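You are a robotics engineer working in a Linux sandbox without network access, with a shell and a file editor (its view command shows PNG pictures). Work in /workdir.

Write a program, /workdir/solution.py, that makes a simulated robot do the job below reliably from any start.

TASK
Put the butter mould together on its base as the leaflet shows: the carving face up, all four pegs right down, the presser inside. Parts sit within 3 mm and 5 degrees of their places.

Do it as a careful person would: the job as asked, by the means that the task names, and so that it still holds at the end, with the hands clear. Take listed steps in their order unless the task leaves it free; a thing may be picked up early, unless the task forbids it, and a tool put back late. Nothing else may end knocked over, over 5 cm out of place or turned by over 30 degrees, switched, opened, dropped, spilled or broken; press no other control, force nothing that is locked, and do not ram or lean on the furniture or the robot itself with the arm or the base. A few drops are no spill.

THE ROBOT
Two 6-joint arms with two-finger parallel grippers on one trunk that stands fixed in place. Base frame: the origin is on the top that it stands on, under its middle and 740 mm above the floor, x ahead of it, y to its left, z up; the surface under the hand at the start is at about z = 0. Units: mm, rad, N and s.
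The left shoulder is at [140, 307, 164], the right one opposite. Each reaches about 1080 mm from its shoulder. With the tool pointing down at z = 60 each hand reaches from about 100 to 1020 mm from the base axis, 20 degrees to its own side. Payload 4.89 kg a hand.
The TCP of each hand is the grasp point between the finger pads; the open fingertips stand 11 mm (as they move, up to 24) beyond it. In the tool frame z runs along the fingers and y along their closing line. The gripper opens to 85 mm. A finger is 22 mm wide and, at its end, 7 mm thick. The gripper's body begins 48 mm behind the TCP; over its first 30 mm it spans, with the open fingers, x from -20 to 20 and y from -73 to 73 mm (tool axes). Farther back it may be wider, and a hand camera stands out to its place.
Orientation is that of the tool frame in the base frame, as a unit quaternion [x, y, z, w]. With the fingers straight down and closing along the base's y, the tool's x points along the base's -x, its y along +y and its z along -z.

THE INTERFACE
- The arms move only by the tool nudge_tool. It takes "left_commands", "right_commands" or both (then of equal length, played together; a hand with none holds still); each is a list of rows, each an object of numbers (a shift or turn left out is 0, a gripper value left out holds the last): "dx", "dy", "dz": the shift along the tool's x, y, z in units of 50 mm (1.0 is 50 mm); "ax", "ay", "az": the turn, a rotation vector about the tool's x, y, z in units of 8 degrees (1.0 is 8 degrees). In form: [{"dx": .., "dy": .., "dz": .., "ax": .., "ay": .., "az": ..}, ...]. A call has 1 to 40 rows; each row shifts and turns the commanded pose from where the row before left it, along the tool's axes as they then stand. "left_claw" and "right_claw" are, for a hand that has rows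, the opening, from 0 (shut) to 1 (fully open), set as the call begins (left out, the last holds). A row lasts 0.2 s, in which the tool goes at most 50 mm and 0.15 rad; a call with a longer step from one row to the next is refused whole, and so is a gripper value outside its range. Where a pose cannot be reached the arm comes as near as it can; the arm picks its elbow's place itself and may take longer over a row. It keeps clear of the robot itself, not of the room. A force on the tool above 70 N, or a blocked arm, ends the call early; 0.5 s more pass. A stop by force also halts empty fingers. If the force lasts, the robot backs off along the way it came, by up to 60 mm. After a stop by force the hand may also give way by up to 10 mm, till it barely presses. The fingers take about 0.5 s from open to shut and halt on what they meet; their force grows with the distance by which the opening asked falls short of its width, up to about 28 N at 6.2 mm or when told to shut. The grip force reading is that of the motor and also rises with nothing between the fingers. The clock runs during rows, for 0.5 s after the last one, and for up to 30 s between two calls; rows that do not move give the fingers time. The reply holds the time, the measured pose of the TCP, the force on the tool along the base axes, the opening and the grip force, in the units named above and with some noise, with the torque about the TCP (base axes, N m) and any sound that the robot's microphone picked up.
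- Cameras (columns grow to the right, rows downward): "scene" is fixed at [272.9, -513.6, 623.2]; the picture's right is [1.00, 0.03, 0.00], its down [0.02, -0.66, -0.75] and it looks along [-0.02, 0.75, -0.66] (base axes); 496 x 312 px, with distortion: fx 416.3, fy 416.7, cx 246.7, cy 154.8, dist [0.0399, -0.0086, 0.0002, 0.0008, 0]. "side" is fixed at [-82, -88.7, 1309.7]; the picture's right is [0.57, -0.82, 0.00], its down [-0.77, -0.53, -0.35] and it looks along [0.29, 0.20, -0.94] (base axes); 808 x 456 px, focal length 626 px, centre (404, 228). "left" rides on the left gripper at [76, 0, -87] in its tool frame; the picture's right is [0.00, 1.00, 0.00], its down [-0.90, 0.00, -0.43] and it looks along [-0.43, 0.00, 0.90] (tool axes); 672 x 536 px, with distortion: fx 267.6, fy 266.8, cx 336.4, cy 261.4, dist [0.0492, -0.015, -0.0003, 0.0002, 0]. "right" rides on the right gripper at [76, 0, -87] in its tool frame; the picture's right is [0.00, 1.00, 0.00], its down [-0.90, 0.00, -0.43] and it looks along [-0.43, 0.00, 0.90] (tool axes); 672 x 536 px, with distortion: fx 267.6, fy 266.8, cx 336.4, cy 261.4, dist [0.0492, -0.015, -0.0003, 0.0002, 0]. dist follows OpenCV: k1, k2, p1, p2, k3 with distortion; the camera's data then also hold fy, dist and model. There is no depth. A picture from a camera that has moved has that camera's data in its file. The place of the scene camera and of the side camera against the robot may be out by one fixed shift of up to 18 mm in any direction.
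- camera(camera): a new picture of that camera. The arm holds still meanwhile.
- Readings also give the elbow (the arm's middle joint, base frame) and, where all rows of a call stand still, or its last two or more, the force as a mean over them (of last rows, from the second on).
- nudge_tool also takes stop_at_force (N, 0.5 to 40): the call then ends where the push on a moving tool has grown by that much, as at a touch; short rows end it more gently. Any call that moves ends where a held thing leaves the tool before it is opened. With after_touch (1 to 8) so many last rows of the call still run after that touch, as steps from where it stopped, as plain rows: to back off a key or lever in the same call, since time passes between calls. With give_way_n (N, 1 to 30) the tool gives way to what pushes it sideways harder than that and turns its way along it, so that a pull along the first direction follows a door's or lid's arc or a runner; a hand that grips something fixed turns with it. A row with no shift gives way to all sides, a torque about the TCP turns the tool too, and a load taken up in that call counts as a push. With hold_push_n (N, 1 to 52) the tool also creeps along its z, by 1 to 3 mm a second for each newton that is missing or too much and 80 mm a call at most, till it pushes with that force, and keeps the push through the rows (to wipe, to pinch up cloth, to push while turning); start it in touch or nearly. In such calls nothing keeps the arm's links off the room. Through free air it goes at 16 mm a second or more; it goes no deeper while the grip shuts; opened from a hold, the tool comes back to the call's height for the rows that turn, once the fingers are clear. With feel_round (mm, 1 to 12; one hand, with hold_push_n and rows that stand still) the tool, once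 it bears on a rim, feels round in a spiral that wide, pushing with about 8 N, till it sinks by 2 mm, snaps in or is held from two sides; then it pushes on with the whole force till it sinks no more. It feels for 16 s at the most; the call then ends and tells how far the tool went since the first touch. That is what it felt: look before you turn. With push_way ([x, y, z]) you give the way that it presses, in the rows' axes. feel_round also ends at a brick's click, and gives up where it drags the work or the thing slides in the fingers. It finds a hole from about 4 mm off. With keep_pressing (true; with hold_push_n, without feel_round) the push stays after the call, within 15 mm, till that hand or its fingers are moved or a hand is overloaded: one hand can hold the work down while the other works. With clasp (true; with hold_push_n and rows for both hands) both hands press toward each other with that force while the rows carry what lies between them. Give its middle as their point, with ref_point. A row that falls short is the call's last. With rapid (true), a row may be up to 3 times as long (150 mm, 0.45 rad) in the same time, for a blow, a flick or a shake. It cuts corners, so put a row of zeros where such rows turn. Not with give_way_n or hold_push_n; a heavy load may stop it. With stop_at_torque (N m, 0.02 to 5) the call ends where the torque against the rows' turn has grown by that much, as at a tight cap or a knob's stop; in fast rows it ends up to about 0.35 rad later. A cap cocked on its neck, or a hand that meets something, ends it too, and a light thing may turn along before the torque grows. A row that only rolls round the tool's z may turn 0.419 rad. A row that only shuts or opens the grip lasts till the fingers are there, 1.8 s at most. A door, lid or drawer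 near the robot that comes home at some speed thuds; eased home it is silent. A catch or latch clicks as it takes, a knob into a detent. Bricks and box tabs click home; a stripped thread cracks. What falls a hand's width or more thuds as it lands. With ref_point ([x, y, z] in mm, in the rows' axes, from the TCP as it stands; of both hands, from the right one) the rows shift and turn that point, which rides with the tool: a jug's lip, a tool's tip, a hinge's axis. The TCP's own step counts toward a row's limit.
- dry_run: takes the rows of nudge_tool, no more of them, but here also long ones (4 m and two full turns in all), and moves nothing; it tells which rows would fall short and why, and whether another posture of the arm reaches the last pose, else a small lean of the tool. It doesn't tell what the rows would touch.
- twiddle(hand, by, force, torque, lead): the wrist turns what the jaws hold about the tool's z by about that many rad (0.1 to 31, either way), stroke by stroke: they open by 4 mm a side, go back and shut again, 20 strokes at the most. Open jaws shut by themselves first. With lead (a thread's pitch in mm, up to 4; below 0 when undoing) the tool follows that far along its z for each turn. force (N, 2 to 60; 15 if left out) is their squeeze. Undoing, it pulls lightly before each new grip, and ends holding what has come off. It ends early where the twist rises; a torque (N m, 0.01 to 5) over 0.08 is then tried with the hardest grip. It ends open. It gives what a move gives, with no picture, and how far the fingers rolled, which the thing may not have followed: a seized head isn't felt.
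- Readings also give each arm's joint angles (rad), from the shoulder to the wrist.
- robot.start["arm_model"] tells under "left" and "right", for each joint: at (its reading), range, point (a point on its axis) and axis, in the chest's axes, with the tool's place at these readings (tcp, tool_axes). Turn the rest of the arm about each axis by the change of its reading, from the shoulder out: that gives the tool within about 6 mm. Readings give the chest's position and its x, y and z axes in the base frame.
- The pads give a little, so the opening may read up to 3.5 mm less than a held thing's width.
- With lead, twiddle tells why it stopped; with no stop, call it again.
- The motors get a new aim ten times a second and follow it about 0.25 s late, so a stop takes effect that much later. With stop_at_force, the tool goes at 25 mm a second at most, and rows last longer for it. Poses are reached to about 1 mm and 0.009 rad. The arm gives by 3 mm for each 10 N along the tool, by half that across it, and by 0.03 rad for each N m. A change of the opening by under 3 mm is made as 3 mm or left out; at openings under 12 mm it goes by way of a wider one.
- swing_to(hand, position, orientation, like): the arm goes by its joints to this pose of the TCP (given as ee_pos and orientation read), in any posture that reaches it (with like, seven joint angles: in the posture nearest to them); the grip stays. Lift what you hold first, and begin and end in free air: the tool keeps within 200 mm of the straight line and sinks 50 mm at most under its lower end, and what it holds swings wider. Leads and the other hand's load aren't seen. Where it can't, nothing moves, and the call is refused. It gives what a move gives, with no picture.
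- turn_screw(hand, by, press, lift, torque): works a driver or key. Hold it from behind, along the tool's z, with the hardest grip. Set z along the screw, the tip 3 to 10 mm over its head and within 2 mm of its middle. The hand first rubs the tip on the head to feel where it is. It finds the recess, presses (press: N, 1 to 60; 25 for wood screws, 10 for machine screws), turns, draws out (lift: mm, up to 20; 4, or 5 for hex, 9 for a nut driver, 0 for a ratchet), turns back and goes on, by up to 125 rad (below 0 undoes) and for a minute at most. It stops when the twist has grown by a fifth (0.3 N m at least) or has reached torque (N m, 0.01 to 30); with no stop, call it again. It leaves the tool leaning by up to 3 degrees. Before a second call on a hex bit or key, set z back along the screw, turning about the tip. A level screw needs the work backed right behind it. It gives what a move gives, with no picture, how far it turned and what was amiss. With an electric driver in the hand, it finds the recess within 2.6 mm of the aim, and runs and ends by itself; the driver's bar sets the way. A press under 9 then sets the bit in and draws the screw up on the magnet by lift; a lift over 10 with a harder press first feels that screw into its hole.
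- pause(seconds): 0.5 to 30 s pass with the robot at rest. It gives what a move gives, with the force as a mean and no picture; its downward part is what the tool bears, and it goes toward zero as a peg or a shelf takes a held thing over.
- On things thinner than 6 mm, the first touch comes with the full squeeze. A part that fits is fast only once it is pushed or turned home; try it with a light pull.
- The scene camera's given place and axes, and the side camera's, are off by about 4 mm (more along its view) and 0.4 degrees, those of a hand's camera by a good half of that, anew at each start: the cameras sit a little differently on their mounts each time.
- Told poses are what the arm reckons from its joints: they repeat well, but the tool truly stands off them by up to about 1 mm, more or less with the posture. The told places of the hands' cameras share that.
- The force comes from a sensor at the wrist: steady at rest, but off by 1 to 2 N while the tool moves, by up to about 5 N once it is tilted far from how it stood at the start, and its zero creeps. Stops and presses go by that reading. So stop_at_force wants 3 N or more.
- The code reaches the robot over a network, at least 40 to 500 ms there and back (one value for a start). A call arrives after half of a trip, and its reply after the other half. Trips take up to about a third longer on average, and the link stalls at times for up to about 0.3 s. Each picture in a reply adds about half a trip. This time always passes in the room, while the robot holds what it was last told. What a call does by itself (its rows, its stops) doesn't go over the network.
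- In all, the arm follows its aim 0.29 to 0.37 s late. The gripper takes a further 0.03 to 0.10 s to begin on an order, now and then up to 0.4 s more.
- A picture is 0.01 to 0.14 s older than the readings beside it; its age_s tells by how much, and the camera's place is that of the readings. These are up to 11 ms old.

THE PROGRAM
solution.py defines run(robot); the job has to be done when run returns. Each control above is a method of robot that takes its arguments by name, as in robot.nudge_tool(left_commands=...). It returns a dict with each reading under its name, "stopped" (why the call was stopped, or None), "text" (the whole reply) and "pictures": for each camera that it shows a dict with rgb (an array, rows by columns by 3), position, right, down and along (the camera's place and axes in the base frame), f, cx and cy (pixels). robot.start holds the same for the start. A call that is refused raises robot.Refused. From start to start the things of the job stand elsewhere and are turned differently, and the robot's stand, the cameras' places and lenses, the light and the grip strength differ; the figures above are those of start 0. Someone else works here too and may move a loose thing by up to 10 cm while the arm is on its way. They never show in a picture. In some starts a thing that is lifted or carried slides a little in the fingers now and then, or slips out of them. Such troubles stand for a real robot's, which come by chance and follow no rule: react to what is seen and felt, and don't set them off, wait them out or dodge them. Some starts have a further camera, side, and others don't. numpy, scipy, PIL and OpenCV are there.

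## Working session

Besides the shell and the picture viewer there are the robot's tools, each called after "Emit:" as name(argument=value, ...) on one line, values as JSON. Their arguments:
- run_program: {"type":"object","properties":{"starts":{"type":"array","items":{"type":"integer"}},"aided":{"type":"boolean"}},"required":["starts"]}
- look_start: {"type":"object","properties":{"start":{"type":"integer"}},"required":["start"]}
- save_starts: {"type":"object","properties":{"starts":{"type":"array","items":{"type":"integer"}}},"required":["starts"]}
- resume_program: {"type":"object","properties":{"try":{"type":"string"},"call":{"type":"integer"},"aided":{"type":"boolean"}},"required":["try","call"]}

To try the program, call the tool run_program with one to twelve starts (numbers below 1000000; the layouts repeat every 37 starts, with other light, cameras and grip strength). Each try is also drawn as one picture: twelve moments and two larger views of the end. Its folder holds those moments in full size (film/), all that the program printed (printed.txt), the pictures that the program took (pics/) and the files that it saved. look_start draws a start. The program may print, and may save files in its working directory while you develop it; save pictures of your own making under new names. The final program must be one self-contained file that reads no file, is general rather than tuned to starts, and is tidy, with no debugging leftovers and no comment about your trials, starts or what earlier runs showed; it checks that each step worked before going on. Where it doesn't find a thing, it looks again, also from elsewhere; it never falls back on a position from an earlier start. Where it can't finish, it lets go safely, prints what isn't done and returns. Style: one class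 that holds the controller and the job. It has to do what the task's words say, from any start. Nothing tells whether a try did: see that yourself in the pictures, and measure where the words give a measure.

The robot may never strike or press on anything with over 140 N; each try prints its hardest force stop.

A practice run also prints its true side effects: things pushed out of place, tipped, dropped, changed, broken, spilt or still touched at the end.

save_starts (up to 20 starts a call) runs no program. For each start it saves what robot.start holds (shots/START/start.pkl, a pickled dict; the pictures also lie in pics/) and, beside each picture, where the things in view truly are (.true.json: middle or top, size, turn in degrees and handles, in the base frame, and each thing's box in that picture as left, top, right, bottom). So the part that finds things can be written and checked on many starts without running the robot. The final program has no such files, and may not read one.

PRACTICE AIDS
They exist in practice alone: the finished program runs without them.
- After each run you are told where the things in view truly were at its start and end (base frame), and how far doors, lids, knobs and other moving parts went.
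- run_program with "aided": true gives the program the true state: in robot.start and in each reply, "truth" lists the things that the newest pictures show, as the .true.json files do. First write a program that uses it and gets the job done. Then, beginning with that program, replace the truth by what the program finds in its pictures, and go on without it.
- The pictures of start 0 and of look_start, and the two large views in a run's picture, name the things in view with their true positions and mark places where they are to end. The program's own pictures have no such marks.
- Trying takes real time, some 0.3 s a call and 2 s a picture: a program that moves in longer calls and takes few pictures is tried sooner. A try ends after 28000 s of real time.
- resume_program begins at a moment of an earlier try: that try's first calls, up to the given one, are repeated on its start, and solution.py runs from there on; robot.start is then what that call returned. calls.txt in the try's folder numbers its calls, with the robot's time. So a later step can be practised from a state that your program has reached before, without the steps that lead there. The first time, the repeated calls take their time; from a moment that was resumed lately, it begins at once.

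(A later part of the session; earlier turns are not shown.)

View /workdir/a.jpg

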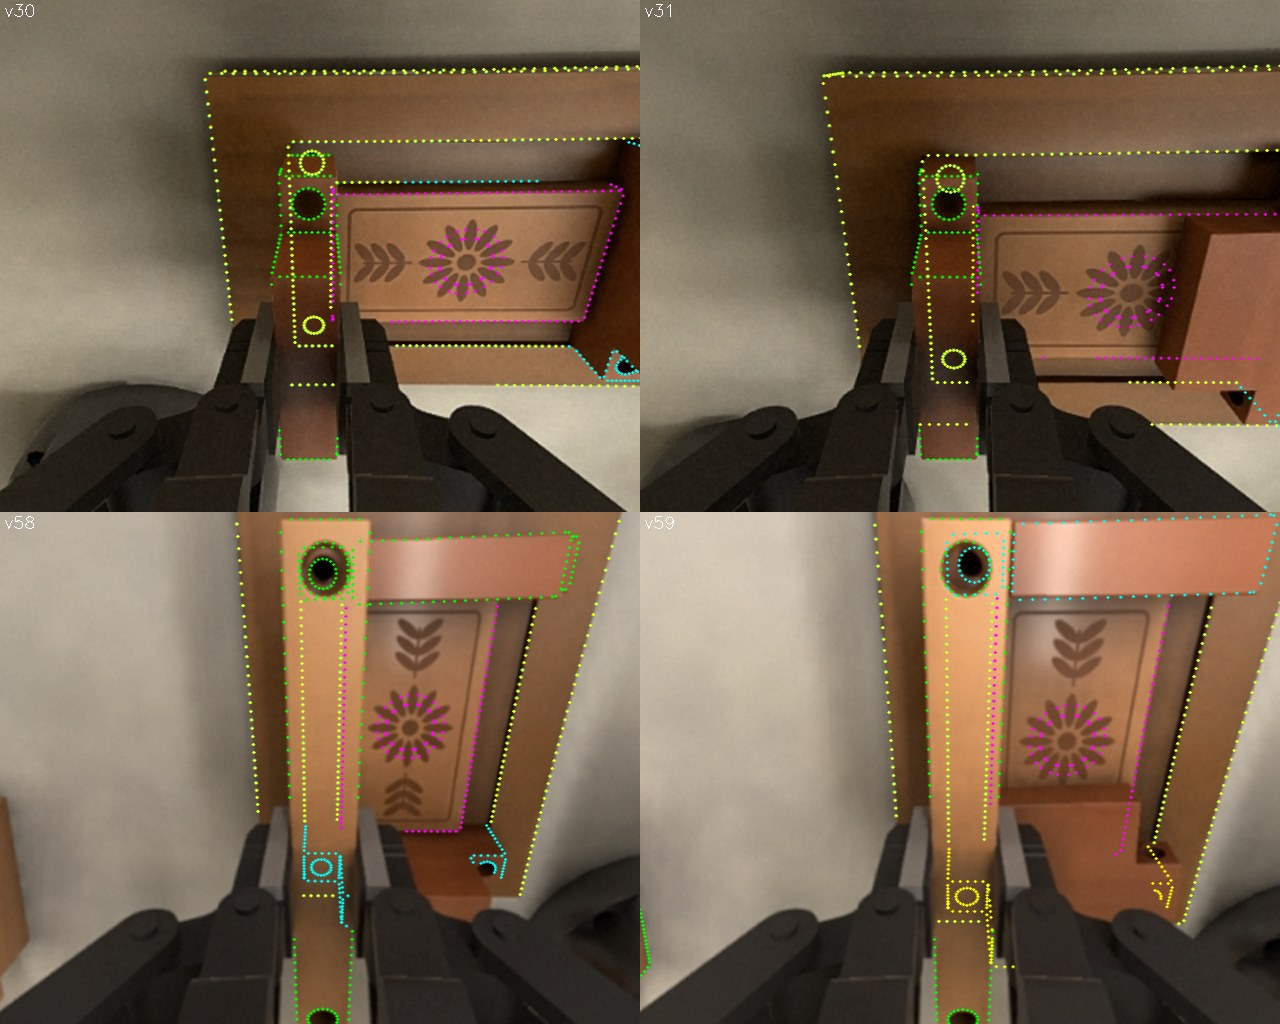

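```bash
cd /workdir && wc -l src/*.py && cat src/h_job.py
```

```text
   89 src/a_geometry.py
  214 src/b_parts.py
  210 src/c_arms.py
  223 src/d_vision.py
  212 src/e_search.py
  162 src/e_zgrasps.py
  219 src/f_motion.py
  251 src/g_seeing.py
  312 src/h_job.py
 1892 total

    # Handling parts

    def clear_hands(self):
        """Frees an empty hand from whatever it is at, then lifts both to cruising height."""
        meet = gap_between(*self.aim.values())[0] < HANDOVER_STAND_OFF
        for hand in HANDS:
            if not self.load[hand] and (meet or bottom(placed(self.aim[hand], self.balls(hand))) < CRUISE_HEIGHT - 5):
                if self.opening(hand) > 2.5:
                    self.set_fingers(hand, self.opening(hand) + 4)
                clear = backed(self.aim[hand], HANDOVER_STAND_OFF if meet else STAND_OFF)
                self.lead(hand, straight(self.aim[hand], clear, 10), stop_at_force=15)
        for hand in HANDS:
            self.rise(hand)

    def close_on(self, hand, part, grasp):
        """Goes the last stretch to a grasp by feel and shuts the fingers on the part."""
        goal = part.pose @ grasp.tool
        self.go(hand, backed(goal, STAND_OFF - 6))
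        if not self.grope(hand, goal, 2.5):
            if gap_between(self.tool(hand), goal)[0] > 3:
                raise RuntimeError(f"the fingers met something at the {part.kind}")
            self.go(hand, backed(self.aim[hand], 1.5))
        self.set_fingers(hand, 0)
        if not -4 < self.opening(hand) - grasp.width < 2.5:
            raise RuntimeError(f"the fingers missed the {part.kind}")
        offset = inv(self.tool(hand)) @ goal
        offset[1, 3] = 0
        part.grasp, part.grip, part.seat, part.tries = grasp, offset @ inv(grasp.tool), None, 0

    def take(self, hand, part, grasp):
        self.focus, self.goal = middle(part), (hand, part.pose @ grasp.tool)
        self.go_to(hand, lift_path(part.kind, part.pose, grasp) + reach_path(part.pose @ grasp.tool))
        self.set_fingers(hand, grasp.width + FINGER_ROOM)
        view = self.look(hand)
        self.check_neighbours(view, part)
        self.measure(view, part)
        self.go(hand, backed(part.pose @ grasp.tool, STAND_OFF))
        self.measure(self.look(hand), part)
        self.close_on(hand, part, grasp)
        self.load[hand] = part
        self.measure_load(hand, GRIPPED, [])
        self.go(hand, *lift_path(part.kind, part.pose, Record(tool=inv(part.grip), width=grasp.width))[1:])

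    def hover(self, hand, pose):
        """Carries the load to cruising height over this pose; gives the tool's way down from there."""
        part = self.load[hand]
        self.focus, self.goal = pose[:3, 3], (hand, pose @ part.grasp.tool)
        path = lift_path(part.kind, pose, part.grasp)
        self.go_to(hand, reach_path(path[0]) + path)
        return path[::-1]

    def let_go(self, hand):
        """Opens the fingers and backs them off; gives a picture from there."""
        part, self.load[hand] = self.load[hand], None
        part.pose = self.tool(hand) @ part.grip
        self.set_fingers(hand, part.grasp.width + 7)
        self.go(hand, backed(self.aim[hand], STAND_OFF), step=10)
        return self.look(hand)

    def guided(self, hand, seat):
        """Whether the load is so far in that it can't turn any more."""
        part = self.load[hand]
        return (inv(self.base.pose @ seat) @ self.tool(hand) @ part.grip)[2, 3] < GUIDED.get(part.kind, -np.inf)

    def sight(self, hand, seat, touched=False):
        """Measures the load and the mould in one picture. Gives the pose at which the part is
        to end, and how far above that its highest corner is."""
        part = self.load[hand]
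        view = self.measure_load(hand, HELD, SLIDES + TURNS if touched and not self.guided(hand, seat) else SLIDES)
        self.measure(view, self.base)
        self.check_neighbours(view, part)
        target = self.base.pose @ seat
        height = misfit(part.kind, target, part.pose)[1]
        if part.kind == "peg" and height > 30:
            boards = [board for board in self.seated() if board.kind == "side board"]
            board = min(boards, key=lambda board: gap_between(board.pose, target)[0])
            fit = fit_thing([view], board.kind, board.pose, self.standing(board),
                            spreads=SEATED / [2, 2, 4, 6, 6, 3], reaches=NARROW)
            holes = carry(fit.pose if fit.agreement > 0.4 else board.pose, grid((63, -63), [0], [BOARD_HEIGHT]))
            target[:2, 3] = holes[norm(holes - target[:3, 3], axis=1).argmin(), :2]
        return target, height

    def enter(self, hand, target, height, inward):
        """One try at feeding the load into its place from this height; it ends where the way down is blocked.
        Each try leads with another corner and slides farther; with a peg it aims farther out on a spiral."""
        part = self.load[hand]
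        corner = np.array([(-1) ** part.tries, inward or (-1) ** (part.tries // 2)])
        stretch = min(1 + part.tries / 5, 2)
        spiral = 0.4 * np.sqrt(max(part.tries - 1, 0)) * (part.kind == "peg")
        shift = spiral * np.array([np.cos(2.4 * part.tries), np.sin(2.4 * part.tries)])
        part.tries += 1
        points = np.array([*ENTRIES[part.kind], HOME], float)
        if part.kind == "presser":
            # Its knob swings between the pads with hardly a force, so it goes home only once it is seen inside.
            points = points[:-1] if height > 41 else points[-2:]
        points = points[max(0, np.sum(points[:, 2] > height + 4) - 1):]
        for (x, y, z, pitch, roll), before in zip(points, [height, *points[:, 2]]):
            lean = np.radians((-corner[1] * roll, corner[0] * pitch, 0))
            goal = target @ make_pose((*(stretch * corner * (x, y) + shift), z), lean) @ inv(part.grip)
            if not self.grope(hand, goal, 2.5 if abs(z - before) > 10 else 1.0) and z < before:
                return

    def put(self, hand, place):
        """Seats the load in this place on the base."""
        part, seat = self.load[hand], inv(self.base.pose) @ place
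        self.hover(hand, place)
        target = self.sight(hand, seat)[0]
        if has_turned(part):
            return
        self.go(hand, raised(target, ENTRIES[part.kind][0][2] + 12) @ inv(part.grip), step=15)
        inward = np.sign(inv(seat)[1, 3]) if part.kind.endswith("board") else 0
        for attempt in range(TRIES):
            target, height = self.sight(hand, seat, attempt > 0)
            if has_turned(part):
                return self.rise(hand)
            if height < KINDS[part.kind].slack * (1 + part.tries / 30):
                break
            self.enter(hand, target, height, inward)
            if part.kind == "peg" and not self.guided(hand, seat):
                # It stands on the rim of its hole and is lifted till its tip can be seen.
                self.go(hand, raised(self.aim[hand], 17))
        else:
            raise RuntimeError(f"the {part.kind} doesn't go into its place")
        if part.kind == "end board":
            self.go(hand, self.aim[hand] @ part.grip @ flat_pose(0, -0.5 * inward, 0.3) @ inv(part.grip))
        view = self.let_go(hand)
        part.seat = seat
        self.move_base(self.base.pose)
        self.measure(view, self.base)
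        fit = self.refit([view], part)
        if fit.agreement > 0.5:
            part.pose = fit.pose
            self.note_seat(part)
        if part.seat is None or fit.agreement < 0.55:
            raise RuntimeError(f"the {part.kind} isn't seen to sit right")
        self.check_neighbours(view, part)
        self.rise(hand)

    def set_down(self, hand, pose):
        part = self.load[hand]
        self.hover(hand, pose)
        self.measure_load(hand)
        if has_turned(part):
            return
        self.go(hand, raised(pose, 15) @ inv(part.grip), step=15)
        self.grope(hand, raised(pose, -5) @ inv(part.grip), 1.0, 3.5)
        view = self.let_go(hand)
        part.pose = pose
        self.measure(view, part)
        self.rise(hand)

    def hand_over(self, giver, grasp, pose):
        part, taker = self.load[giver], OTHER[giver]
        self.focus, self.goal = pose[:3, 3], (taker, pose @ grasp.tool)
        waiting = backed(pose @ grasp.tool, HANDOVER_STAND_OFF)
        self.set_fingers(taker, grasp.width + HANDOVER_ROOM)
        self.travel(taker, [waiting])
        self.go_to(giver, [pose @ part.grasp.tool])
        self.go_to(taker, [waiting])
        self.measure_load(giver)
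        if has_turned(part):
            return
        width = part.grasp.width
        self.close_on(taker, part, grasp)
        self.load = {taker: part, giver: None}
        self.set_fingers(giver, width + HANDOVER_ROOM)
        self.go(giver, backed(self.aim[giver], HANDOVER_STAND_OFF), step=15)
        self.measure_load(taker, GRIPPED)

    # The job

    def free_spots(self, part):
        """Roomy places on the table, the ones nearest to the base first."""
        spots = grid(np.arange(180, 381, 50), np.arange(-250, 301, 50), [20])
        gaps = np.minimum(box_distance(spots, self.obstacles(part)[1:]), 110)
        costs = norm(spots - self.base.pose[:3, 3], axis=1) - 10 * gaps
        return [spots[i, :2] for i in np.argsort(costs)[:6] if gaps[i] > min(80, gaps.max() - 1)]

    def plan_move(self, part, pose, places):
        """The hand and grasp with which a part gets from this pose straight to one of the places, or None."""
        room = self.room(part)
        return best_take(part.kind, pose, room, lambda hand, grasp, start, limit:
                         best_leave(hand, part.kind, grasp, start, places, room, limit))

    def plan_handover(self, part):
        room, spots = self.room(part), self.free_spots(part)
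        return best_take(part.kind, part.pose, room,
                         lambda hand, grasp, _, limit: best_handover(hand, part.kind, grasp, spots, room, limit))

    def plan_removal(self, part):
        return best_take(part.kind, part.pose, self.room(part), lambda *_: Record(cost=0))

    def relays(self, part):
        """Upright poses on the table from which a part can be taken to its place."""
        if (0, 0) not in KINDS[part.kind].stances:
            return []
        poses = [flat_pose(*spot, 0, yaw) for spot in self.free_spots(part) for yaw in np.arange(4) * np.pi / 4]
        places = self.free_seats(part.kind, part)
        return list(itertools.islice((pose for pose in poses if self.plan_move(part, pose, places)), 6))

    def in_the_way(self, kind):
        """The parts that have to come off the mould before one of this kind goes on, the highest first."""
        recess = [(self.base.pose @ pose, half) for pose, half in [box(72, 47, 300)]]
        parts = [part for part in self.standing() if part.kind in ORDER
                 and (part.seat is None or part.kind == "side board" and kind in ORDER[:2])
                 and box_distance(part_balls(part.kind, part.pose)[:, :3], recess).min() < 3]
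        return sorted(parts, key=lambda part: -middle(part)[2])

    def walling_in(self, part):
        """The seated parts that can come off to make room round a part: boards before pegs, near before far."""
        walls = [wall for wall in self.seated() if wall.kind in ("side board", "peg") and not self.pegged(wall)]
        return sorted(walls, key=lambda wall: (wall.kind == "peg", norm(middle(wall) - middle(part))))

    def fetch(self, kind):
        """Picks up a part of this kind, or one that is in its way, so that it can be seated, stood up
        elsewhere, handed over or at least laid down on a freer spot."""
        if wanted := self.in_the_way(kind):
            wanted += self.walling_in(wanted[0])
        else:
            wanted = sorted((part for part in self.standing() if part.kind == kind and part.seat is None),
                            key=lambda part: gap_between(part.pose, self.base.pose)[0])
        for part in wanted:
            due = part.kind == kind and part.seat is None
            plan = (due and self.plan_move(part, part.pose, self.free_seats(kind))
                    or self.plan_move(part, part.pose, self.relays(part))
                    or due and self.plan_handover(part) or self.plan_removal(part))
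            if plan:
                return self.take(plan.hand, part, plan.grasp)
        self.focus = middle(wanted[0]) if wanted else None
        raise RuntimeError(f"the {wanted[0].kind} can't be reached" if wanted else f"no {kind} is in sight")

    def deliver(self, hand, kind):
        """Seats the load if it is next and the grasp allows it; else stands it up or hands it over."""
        part, room = self.load[hand], self.room()
        if has_turned(part):
            print(f"the {part.kind} has turned in the fingers")
            part.grasp = Record(tool=inv(part.grip), width=part.grasp.width)
        due = part.kind == kind and not self.in_the_way(kind) and part.tries < 2 * TRIES

        def leave(places):
            return best_leave(hand, part.kind, part.grasp, self.joints(hand), places, room)

        if due and (plan := leave(self.free_seats(kind))):
            self.put(hand, plan.pose)
        elif plan := leave(self.relays(part)):
            self.set_down(hand, plan.pose)
        elif due and (plan := best_handover(hand, kind, part.grasp, self.free_spots(part), room)):
            self.hand_over(hand, plan.grasp, plan.pose)
        else:
            self.lay_down(hand)

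    def lay_down(self, hand):
        """Lowers the load, however it is held, till it touches the table at a free spot, and lets go of it."""
        part = self.load[hand]
        level = np.array(self.aim[hand])
        level[:2, 3] = 0
        for spot, yaw in itertools.product(self.free_spots(part), np.arange(4) * np.pi / 2):
            top = flat_pose(*spot, 0, yaw) @ level
            low = raised(top, -bottom(placed(top, self.balls(hand))))
            if self.travel(hand, [low, raised(low, CRUISE_HEIGHT)]):
                break
        self.grope(hand, raised(self.aim[hand], -bottom(placed(self.aim[hand], self.balls(hand))) - 5), 3)
        self.let_go(hand)
        self.focus = middle(part)
        raise RuntimeError(f"the {part.kind} had to be put down")

    def undone(self):
        """The kinds of which parts aren't in their places yet, in the leaflet's order."""
        return [kind for kind in ORDER if any(part.kind == kind and part.seat is None for part in self.things)]

    def build(self):
        troubles, doubtful, inspected = 0, True, False
        for _ in range(MOST_STEPS):
            holders, self.goal = [hand for hand in HANDS if self.load[hand]], None
            try:
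                if doubtful:
                    self.review()
                    doubtful, inspected = False, not self.undone()
                elif holders:
                    self.deliver(holders[0], self.undone()[0])
                elif self.undone():
                    self.fetch(self.undone()[0])
                elif inspected:
                    break
                else:
                    self.focus, doubtful = middle(self.base), True
            except (RuntimeError, self.robot.Refused) as trouble:
                print(trouble)
                if self.goal:
                    self.failures[self.goal[0]].append(self.goal[1])
                troubles, doubtful = troubles + 1, True
                if troubles > MOST_TROUBLES:
                    break

    def finish(self):
        """Puts down what is still held, moves the arms out of the way and reports."""
        steps = [self.clear_hands]
        for hand in HANDS:
            steps += [functools.partial(self.lay_down, hand), self.clear_hands] if self.load[hand] else []
        for step in steps + [functools.partial(self.park, hand) for hand in HANDS]:
            try:
                step()
            except (RuntimeError, self.robot.Refused) as trouble:
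                print(trouble)
        print("Not in place: " + ", ".join(self.undone()) if self.undone() else "The mould is put together.")


def run(robot):
    builder = MouldBuilder(robot)
    builder.build()
    builder.finish()
```

```bash
cd /workdir && cat src/g_seeing.py src/b_parts.py
```

```text
    # Finding and measuring

    def seated(self):
        return [thing for thing in self.things if thing.seat is not None]

    def free_seats(self, kind, *left_out):
        """The places on the base that still wait for a part of this kind."""
        taken = [part.pose for part in self.standing(*left_out) if part.kind == kind and part.seat is not None]
        places = [self.base.pose @ seat for seat in seats(kind)] if kind in ORDER else []
        return [place for place in places if all(gap_between(place, pose)[0] > 15 for pose in taken)]

    def pegged(self, part):
        """Whether a seated part is locked in by a peg, so that it can't have left its place."""
        return part.seat is not None and part.kind in ORDER[:3] and any(
            peg.kind == "peg" and gap_between(peg.pose, part.pose)[0] < 80 for peg in self.seated())

    def note_seat(self, part):
        """Decides by its measured pose whether a part sits in one of its places."""
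        pegged, part.seat = self.pegged(part), None
        for place in self.free_seats(part.kind, part):
            beside, above, lean = misfit(part.kind, place, part.pose)
            if pegged or beside < 6 and above < KINDS[part.kind].slack + 1 and lean < 0.08:
                part.seat = inv(self.base.pose) @ part.pose

    def move_base(self, pose):
        self.base.pose = pose
        for part in self.seated():
            part.pose = pose @ part.seat

    def refit(self, views, thing):
        """Fits a thing where it is thought to be, and a little farther along its length."""
        others, spreads = self.standing(thing), STANDING if thing.seat is None else SEATED
        fit = fit_thing(views, thing.kind, thing.pose, others, spreads=spreads)
        if thing.kind == "peg":
            shifts = [] if thing.seat is None or len(views) == 1 else [(0, 0, 5), (0, 0, 10)]
        else:
            shifts = [] if fit.agreement > 0.7 else [(0, 0, 0), (10, 0, 0), (-10, 0, 0)]
        return better_fit(fit, [fit_thing(views, thing.kind, thing.pose @ make_pose(shift), others,
                                          spreads=spreads, reaches=COARSE) for shift in shifts])

    def measure(self, view, thing):
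        """Updates a thing's pose from a picture, which has to show it where it was expected."""
        self.focus = middle(thing)
        fit = self.refit([view], thing)
        if fit.agreement < (0.35 if thing.kind == "peg" else 0.45) or gap_between(fit.pose, thing.pose)[0] > 8:
            raise RuntimeError(f"the {thing.kind} isn't where it was")
        thing.pose = fit.pose
        self.move_base(self.base.pose)

    def check_neighbours(self, view, part):
        """Makes sure that the things near a part are where they were; the knuckles hide the lowest rows."""
        view = masked(view, view.free * (np.arange(len(view.free)) < 370)[:, None])
        for thing in self.standing(part):
            if thing.kind != "peg" and not self.pegged(thing) and gap_between(thing.pose, part.pose)[0] < 220:
                fits = (fit_thing([view], thing.kind, thing.pose, self.standing(thing), reaches=reaches)
                        for reaches in (FINE, COARSE))
                if all(fit.count > 60 and fit.agreement < 0.3 for fit in fits):
                    self.focus = middle(thing)
                    raise RuntimeError(f"the {thing.kind} isn't where it was")

    def fit_load(self, view, part, changes):
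        """The fits of a held part after each of these moves about the pads, given with their spreads and reaches."""
        pads = view.tool @ make_pose((0, 0, 12), (0, np.arctan2(-view.tool[2, 0], -view.tool[2, 2]), 0))
        return [fit_thing([view], part.kind, pads @ change @ inv(pads) @ part.pose, self.standing(),
                          spreads=spreads, reaches=reaches, pivot=pads) for change, spreads, reaches in changes]

    def trace_slip(self, view, fit):
        """Searches, in ever narrower rounds, for a held part that may have slipped far from this fit."""
        freedom = np.array(FREEDOMS.get(fit.kind, (1, 0, 1, 0, 1, 0)))
        random, best = np.random.default_rng(0), fit
        for scale, reaches in (1, COARSE), (0.6, COARSE), (0.4, FINE), (0.2, FINE):
            steps = random.triangular(-scale, 0, scale, (40, 6)) * SLIP * freedom
            changes = [(make_pose(step[:3], step[3:]), HELD + LOOSE * freedom, reaches) for step in steps]
            best = max([best, *self.fit_load(view, best, changes)], key=evidence)
        gain = 12 if best.agreement > 0.85 and best.count > 100 else 30
        found = best.support > fit.support + gain and best.agreement > (SURE if fit.kind in GUIDED else SEEN)
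        return best if found else fit

    def measure_load(self, hand, spreads=HELD, changes=SLIDES):
        """Takes a picture, updates from it how the part lies in the fingers, and gives the rest of the picture."""
        part, view = self.load[hand], self.look(hand)
        part.pose = view.tool @ part.grip
        near = masked(view, unblocked(view, 190))
        fit, *rivals = self.fit_load(near, part, [(np.eye(4), spreads, NARROW), *changes])
        fit = better_fit(fit, rivals)
        if changes and fit.agreement < DOUBTS[part.kind]:
            fit = self.trace_slip(near, fit)
        if fit.agreement > 0.45:
            part.pose, part.grip = fit.pose, inv(view.tool) @ fit.pose
        for pose, half in solid_of([part]):
            blank(view, view.free, carry(pose, half * grid(SIGNS, SIGNS, SIGNS)))
        return view

    def viewers(self):
        """The hands that can go and look: one that holds something has to stay over the table, so it goes itself."""
        return [hand for hand in HANDS if self.load[hand]] or HANDS

    def look_about(self, hand):
        return self.measure_load(hand) if self.load[hand] else self.look(hand)

    def tour(self):
        """Pictures of the whole table."""
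        views = []
        for hand in self.viewers():
            if not self.load[hand]:
                self.set_fingers(hand, FULL_OPENING)
            self.park(OTHER[hand])
            side = MIRROR[hand][1]
            for x, y, z, yaw, pitch in TOUR:
                self.travel(hand, [tool_down(x, side * y, z, side * np.radians(yaw), np.radians(pitch))])
                views.append(self.look_about(hand))
        return views

    def look_round(self, place):
        """Pictures of a place from all sides, other ones each time, with the fingers beside it."""
        views = []
        for yaw in np.arange(6) * np.pi / 3 + 0.4 * self.reviews % 1:
            hands = sorted(self.viewers(), key=lambda hand: norm(self.tool(hand)[:3, 3] - place))
            for height, hand in itertools.product((210, 330), hands):
                if self.travel(hand, [flat_pose(*place[:2], 0, yaw) @ tool_down(20, 0.7 * height, height)]):
                    views.append(self.look_about(hand))
                    break
        return views

    def confirm(self, views, thing):
        """Updates a thing from the pictures; false if they ought to show it there and don't."""
        if thing.pose is None:
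            return False
        fit = self.refit(views, thing)
        if fit.count > 100 and fit.agreement > SEEN:
            thing.pose = fit.pose
            self.note_seat(thing)
        stored = upright_peg(thing) and thing.seat is None
        if fit.count <= (300 if stored else 100) or self.pegged(thing):
            return True
        shaded = stored or (fit.count <= 300 if thing.seat is None else thing.kind in ORDER[:2])
        return fit.agreement > (0.4 if shaded else SEEN)

    def find_base(self, views, wood):
        if not self.confirm(views, self.base):
            pose, earlier = likely_poses(wood, "base", np.eye(4), 1)[0][1], self.base.pose
            if earlier is not None:
                pose = min((pose @ turn for turn in alike("base")), key=lambda pose: gap_between(pose, earlier)[1])
            riders = [Record(kind=part.kind, pose=pose @ part.seat) for part in self.seated()]
            fit = fit_thing(views, "base", pose, riders, reaches=COARSE, mounts=None if self.calibrated else self.mount)
            if fit.agreement < 0.5:
                raise RuntimeError("the base isn't in sight")
            self.base.pose = fit.pose
        self.move_base(self.base.pose)

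    def register(self, views):
        """Evens out the arms' small errors between pictures that show the base well."""
        for view in views:
            fit = fit_thing([view], "base", self.base.pose, self.standing(self.base), spreads=SEATED / STEADY)
            if fit.count > 150 and fit.agreement > SEEN:
                view.camera = self.base.pose @ inv(fit.pose) @ view.camera

    def guesses(self, views, wood, kind, place):
        """Sets of scored poses in which a thing may be, the likelier ones first, each with how to fit them."""
        if kind == "peg" and self.block.pose is not None:
            holes = [self.block.pose @ hole for hole in BLOCK_HOLES]
            others = [thing.pose for thing in self.standing() if thing.kind == kind]
            yield [(0.8, hole) for hole in holes if all(gap_between(hole, pose)[0] > 10 for pose in others)], {}
        for stance in KINDS[kind].stances:
            yield likely_poses(wood, kind, resting(kind, np.radians((*stance, 0))), 4), {}
        yield [(0.8, pose) for pose in self.free_seats(kind)], dict(spreads=SEATED)
        if place is not None and kind in ORDER:
            poses = tumbled_poses(views, kind, place, self.standing(), self.leaflet)
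            yield [(0.7, pose) for pose in poses], dict(spreads=LEANING, reaches=COARSE)

    def search(self, views, wood, kind, place):
        """The best fit for a missing thing of this kind."""
        best = Record(kind=None, agreement=0, merit=-np.inf)
        solids = [TABLE] + ([] if kind in ("peg", "peg block") else solid_of(self.standing()))
        for poses, options in self.guesses(views, wood, kind, place):
            for score, pose in poses:
                fit = fit_thing(views, kind, pose, self.standing(), **options)
                sunk = box_distance(part_balls(kind, fit.pose)[:, :3], solids).min() < -5
                if sunk or options.get("spreads") is LEANING and fit.count < 400:
                    fit.agreement = 0
                fit.merit = fit.agreement + score / 2
                best = max(best, fit, key=lambda fit: fit.merit)
            if best.agreement > (SEEN if upright_peg(best) else SURE):
                break
        if kind == "plate":
            faces = [best.pose, best.pose @ upended(kind)]
            carved = [fit_thing(views, "carving", pose, [*self.standing(), Record(kind=kind, pose=backed(pose, 1))],
                                spreads=SEATED / 10, reaches=NARROW).agreement for pose in faces]
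            best.pose = faces[np.argmax(carved if max(carved) > 0.35 else [-pose[2, 2] for pose in faces])]
        return best

    def take_stock(self, views, place=None):
        """Checks the known things against pictures of the table or of a place, and searches for the
        missing ones. Gives the likeliest place of one that isn't found, else None."""
        wood, hints, self.drop_zone = wood_map(views, self.leaflet) * self.uncluttered, [], []
        self.find_base(views, wood)
        if place is not None:
            self.register(views)
            wood *= norm(plane(MAP_X, MAP_Y)[..., :2] - place[:2], axis=2) < 250
        for thing in self.standing(self.base):
            if not self.confirm(views, thing):
                thing.pose = thing.seat = None
        erase(wood, self.standing())
        missing = [thing for thing in self.things if thing.pose is None]
        # A thing that is found may be what hid another, so each find earns the others a new search.
        while missing:
            thing = missing.pop(0)
            fit = self.search(views, wood, thing.kind, place)
            if fit.agreement > (0.5 if upright_peg(fit) else SEEN):
                thing.pose = fit.pose
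                self.note_seat(thing)
                erase(wood, [thing])
                missing, hints = missing + [other for other, _ in hints], []
            else:
                hints.append((thing, middle(fit)))
        if not hints and not self.calibrated:
            erase(wood, self.standing(), 50)
            self.uncluttered = cv2.erode(np.float32(wood[0] < 0.3), None)
        return hints[0][1] if hints else None

    def survey(self):
        """Takes stock of the whole table; the first time, that also tells how the cameras sit on the hands."""
        if self.leaflet is None:
            for hand in HANDS:
                self.go(hand, raised(self.aim[hand], max(5, TOUR[0][2] - self.aim[hand][2, 3])), step=40)
        views = self.tour()
        if self.leaflet is None or self.viewers() == HANDS:
            self.leaflet, self.wall = find_leaflet(views), max(self.wall, find_wall(views))
        hint = self.take_stock(views)
        if not self.calibrated:
            for thing, fit in zip(self.standing(), fit_things(views, self.standing(), [], mounts=self.mount)):
                thing.pose = fit.pose
            self.calibrated = True
        return hint

    def inspect(self, place):
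        """Takes stock round a place; tells whether all things are known then."""
        views = self.look_round(place)
        return len(views) >= 3 and self.take_stock(views, place) is None

    def review(self):
        """Gets the hands clear and looks till all things are found: round the focus, over the whole table,
        round the likeliest place of a missing thing, and round the mould."""
        self.clear_hands()
        self.reviews += 1
        place, self.focus = self.focus, None
        if place is None or not self.inspect(place):
            hint = self.survey()
            if hint is not None and not self.inspect(hint):
                self.inspect(middle(self.base))

# ---------------------------------------------------------------------------------------------
# The things on the table: solid boxes for clearance and hiding, edges for measuring

def box(x, y, z):
    """A box given by three ranges; a single number stands for plus and minus that."""
    low, high = np.array([(-r, r) if np.isscalar(r) else r for r in (x, y, z)], float).T
    return make_pose((low + high) / 2), (high - low) / 2


def line(a, b, spacing=3.0):
    """Rows of point and direction along a straight edge."""
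    a, b = np.array(a, float), np.array(b, float)
    length = norm(b - a)
    count = max(2, int(length / spacing))
    shares = np.linspace(2, length - 2, count) / length
    return np.c_[a + shares[:, None] * (b - a), np.tile((b - a) / length, (count, 1))]


def rim(half_x, half_y, z, spacing=3.0):
    corners = [(half_x, half_y, z), (-half_x, half_y, z), (-half_x, -half_y, z), (half_x, -half_y, z)]
    return np.vstack([line(corners[i - 1], corners[i], spacing) for i in range(4)])


def circle(x, y, z, radius, count=20):
    angles = np.arange(count) * 2 * np.pi / count
    cos, sin, zero = np.cos(angles), np.sin(angles), np.zeros(count)
    return np.c_[x + radius * cos, y + radius * sin, z + zero, -sin, cos, zero]


def flank(radius, low, high):
    """Rows of radius, height and the normal's slope along the side of a turned shape."""
    return grid([radius], np.arange(low, high, 2.0), [0])


def rounding(radius, height, size, sign):
    """The same for a rounded upper (+1) or lower (-1) corner of a turned shape."""
    slopes = np.radians(np.arange(2, 60, 2.0)) * sign
    return np.c_[radius - size * (1 - np.cos(slopes)), height + size * (np.sin(slopes) - sign), slopes]


def post(radius, low, high):
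    """Two crossed boxes that nearly fill a cylinder."""
    pose, half = box(0.7 * radius, 0.7 * radius, (low, high))
    return [(pose, half), (pose @ flat_pose(0, 0, 0, np.pi / 4), half)]


def petal_edges():
    sides = np.vstack([line((8.5, y, 14), (16.5, y, 14)) for y in (2.25, -2.25)])
    turns = [flat_pose(0, 0, 0, angle) for angle in np.arange(12) * np.pi / 6]
    return np.vstack([np.c_[carry(turn, sides[:, :3]), carry(turn, sides[:, 3:])] for turn in turns])


def slab_edges(half_x, half_y, low, high, spacing=3.0):
    posts = [line((x, y, low), (x, y, high)) for x, y in grid((half_x, -half_x), (half_y, -half_y))]
    return np.vstack([rim(half_x, half_y, low, spacing), rim(half_x, half_y, high, spacing), *posts])


def board_edges(half_profile):
    profile = half_profile + [(-x, z) for x, z in reversed(half_profile)]
    edges = []
    for (x0, z0), (x1, z1) in zip(profile, profile[1:] + profile[:1]):
        edges += [line((x0, y, z0), (x1, y, z1)) for y in (8, -8)] + [line((x0, -8, z0), (x0, 8, z0), 2)]
    return np.vstack(edges)


def frame_boxes(inner_x, inner_y, height):
    """The base's material round a recess."""
    return ([box(x, 70, (0, height)) for x in ((inner_x, 100), (-100, -inner_x))]
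            + [box(100, y, (0, height)) for y in ((inner_y, 70), (-70, -inner_y))])


def pinch(width, closing, height, slides=(0,), depths=(6, 3, 0, -3)):
    """Two opposite faces to take a part by: their distance, the turns that lay the fingers' closing
    line across them, the places on them, and how far beyond such a place the fingertips may stand."""
    return Record(width=width, closing=closing, height=height, slides=slides, depths=depths)


ACROSS = [flat_pose(0, 0, 0, yaw) for yaw in (0, np.pi)]
ALONG = [flat_pose(0, 0, 0, sign * np.pi / 2) for sign in SIGNS]
AROUND = [flat_pose(0, 0, 0, yaw) for yaw in np.arange(12) * np.pi / 6]
UPRIGHT = [make_pose(turn=(sign * np.pi / 2, 0, 0)) for sign in SIGNS]

POCKET_Z, SEAT_Z, BOARD_HEIGHT, PEG_SHAFT = 18.0, 22.0, 55.0, 65.0
HOLE_RADIUS = 4.6
HOLES = grid((63, -63), (38, -38))
BLOCK_HOLES = [flat_pose(x, 0, 8) for x in (-75, -25, 25, 75)]
LEAFLET_LEAN = make_pose(turn=(-np.radians(28), 0, 0))

# foot: half of the underside's size; stances: the turns about x and y, in degrees, in which it can rest;
# slack: how far above its seat a seated part may be measured
KINDS = {
    "base": Record(
        height=26, stances=[(0, 0)],
        boxes=[box(100, 70, (0, POCKET_Z)), *frame_boxes(71.8, 46.8, 26), *frame_boxes(55.2, 30.2, SEAT_Z)],
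        edges=np.vstack([slab_edges(100, 70, 0, 26, 4), rim(71.8, 46.8, 26), rim(55.2, 30.2, SEAT_Z),
                         *(circle(x, y, SEAT_Z, HOLE_RADIUS) for x, y in HOLES)])),
    "plate": Record(
        height=14, foot=(54.5, 29.5), stances=[(0, 0), (180, 0), (90, 0)], slack=1.8,
        pinches=[pinch(59, ACROSS, 11.5, (0, 15, -15, 30, -30)), pinch(14, UPRIGHT, 7, (35, -35), [6])],
        boxes=[box(54.3, 29.3, (0.4, 13.6))],
        edges=np.vstack([slab_edges(54.3, 29.3, 0.4, 13.6), petal_edges()])),
    "end board": Record(
        height=BOARD_HEIGHT, foot=(46, 8), stances=[(0, 0), (90, 0), (180, 0)], slack=2.2,
        pinches=[pinch(16, ACROSS, 38, (0, 15, -15), [6]), pinch(59, ALONG, 42),
                 pinch(55, UPRIGHT, 27.5, (0, 20, -20)), pinch(16, ACROSS, 17, (0, 30, -30), [6])],
        boxes=[box(46, 8, (0, 27.3)), box(29.5, 8, (0, BOARD_HEIGHT))],
        edges=np.vstack([board_edges([(46, 0), (46, 27.3), (29.5, 27.3), (29.5, BOARD_HEIGHT)]),
                         *(circle(x, 0, 27.3, HOLE_RADIUS) for x in (38, -38))])),
    "side board": Record(
        height=BOARD_HEIGHT, foot=(54.5, 8), stances=[(0, 0), (90, 0), (180, 0)], slack=2.2,
        pinches=[pinch(16, ACROSS, 38, (0, 10, -10, 25, -25, 40, -40), [6]),
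                 pinch(55, UPRIGHT, 27.5, (0, 20, -20, 35, -35)), pinch(16, ACROSS, 17, (0, 35, -35), [6])],
        boxes=[box(54.5, 8, (0, BOARD_HEIGHT)), box(71, 8, (27.7, BOARD_HEIGHT))],
        edges=np.vstack([board_edges([(54.5, 0), (54.5, 27.7), (71, 27.7), (71, BOARD_HEIGHT)]),
                         *(circle(x, 0, BOARD_HEIGHT, HOLE_RADIUS) for x in (63, -63))])),
    "peg": Record(
        height=81, foot=(0, 0), stances=[(87, 0)], slack=4.5,
        pinches=[pinch(15, AROUND, 74, depths=(6, 3)), pinch(8, AROUND, 28, depths=(6, 3))],
        boxes=post(4, 0, PEG_SHAFT) + post(7.5, PEG_SHAFT, 80),
        edges=circle(0, 0, 0.3, 3.8, 36),
        turned=np.vstack([flank(4, 2, PEG_SHAFT), flank(7.5, PEG_SHAFT + 1, 77),
                          rounding(7.5, PEG_SHAFT, 0.5, -1), rounding(7.5, 81, 3.3, 1)])),
    "presser": Record(
        height=84, foot=(54, 29), stances=[(0, 0), (101, 0), (0, 120)], slack=3.0,
        pinches=[pinch(32, AROUND, 66, depths=[6]), pinch(18, AROUND, 32, depths=[6]),
                 pinch(12, UPRIGHT, 6, (35, -35), [6])],
        boxes=[box(53.8, 28.8, (0.4, 11.6))] + post(9, 12, 60) + post(16, 60, 82),
        edges=slab_edges(53.8, 28.8, 0.4, 11.6),
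        turned=np.vstack([flank(9, 24, 56), flank(16, 64, 78), rounding(16, 84, 6, 1)])),
    "peg block": Record(
        height=36, stances=[(0, 0)], boxes=[box(100, 25, (0, 36))], edges=slab_edges(100, 25, 0, 36, 4)),
    "carving": Record(height=14, boxes=[], edges=petal_edges()),
    "leaflet": Record(
        boxes=[(LEAFLET_LEAN @ make_pose((0, 25, 149)), np.array([210, 25, 149.0])),
               box(210, (50, 195), (0, 100)), box(210, (135, 195), (0, 265))]),
    "open fingers": Record(
        boxes=[],
        edges=np.vstack([edge for y in (42.5, -42.5) for edge in (
            line((-10.5, y, 4), (-10.5, y, -10), 2), line((9, y, 10.4), (-9, y, 10.4), 2),
            line((11, y, 7.35), (11, 1.19 * y, 7.35), 1))])),
}


def solid_of(things):
    """The boxes of these things in the base frame."""
    return [(thing.pose @ pose, half) for thing in things for pose, half in KINDS[thing.kind].boxes]


def box_distance(points, boxes):
    """How far each point is outside the nearest box (negative inside)."""
    to_box = inv(np.array([pose for pose, _ in boxes]))
    halves = np.array([half for _, half in boxes])
    x, y, z = (np.abs(points @ to_box[:, i, :3].T + to_box[:, i, 3]) - halves[:, i] for i in range(3))
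    outside = np.sqrt(np.maximum(x, 0) ** 2 + np.maximum(y, 0) ** 2 + np.maximum(z, 0) ** 2)
    return (outside + np.minimum(np.maximum(np.maximum(x, y), z), 0)).min(-1)


def part_balls(kind, pose):
    """Rows of centre and radius that outline a part at this pose."""
    shape = KINDS[kind]
    balls = [(*point, 0) for point in shape.edges[::5, :3]]
    balls += [(0, 0, height, radius) for radius, height, slope in getattr(shape, "turned", [])[::3] if not slope]
    return placed(pose, np.array(balls))


def placed(pose, balls):
    return np.c_[carry(pose, balls[:, :3]), balls[:, 3]]


def bottom(balls):
    return (balls[:, 2] - balls[:, 3]).min()


def middle(thing):
    return carry(thing.pose, KINDS[thing.kind].height / 2 * UP)


def resting(kind, turn):
    """The pose of a thing that is turned so and touches the table, its middle over the origin."""
    pose = make_pose(turn=turn) @ flat_pose(0, 0, -KINDS[kind].height / 2)
    return raised(pose, -bottom(part_balls(kind, pose)))


def upended(kind):
    """The turn that swaps a thing's top and bottom."""
    return make_pose(KINDS[kind].height * UP, (np.pi, 0, 0))


def upright_peg(thing):
    return thing.kind == "peg" and thing.pose[2, 2] > 0.99


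def alike(kind):
    """The turns of a thing that leave it looking the same."""
    return AROUND if kind == "peg" else ACROSS


def seats(kind):
    """Where the leaflet puts parts of this kind, in the frame of the mould's base."""
    return {
        "plate": [flat_pose(0, 0, POCKET_Z)],
        "end board": [flat_pose(63 * sign, 0, SEAT_Z, np.pi / 2) for sign in SIGNS],
        "side board": [flat_pose(0, 38 * sign, SEAT_Z) for sign in SIGNS],
        "peg": [flat_pose(x, y, SEAT_Z + BOARD_HEIGHT - PEG_SHAFT) for x, y in HOLES],
        "presser": [flat_pose(0, 0, POCKET_Z + KINDS["plate"].height)],
    }[kind]


def misfit(kind, seat, pose):
    """How far a part's ends are beside their places, how high its highest corner is, and its lean."""
    offset, foot = inv(seat) @ pose, KINDS[kind].foot
    return (norm(offset[:2, 3]) + foot[0] * abs(offset[1, 0]), offset[2, 3] + np.abs(offset[2, :2]) @ foot,
            np.arccos(min(offset[2, 2], 1)))
```

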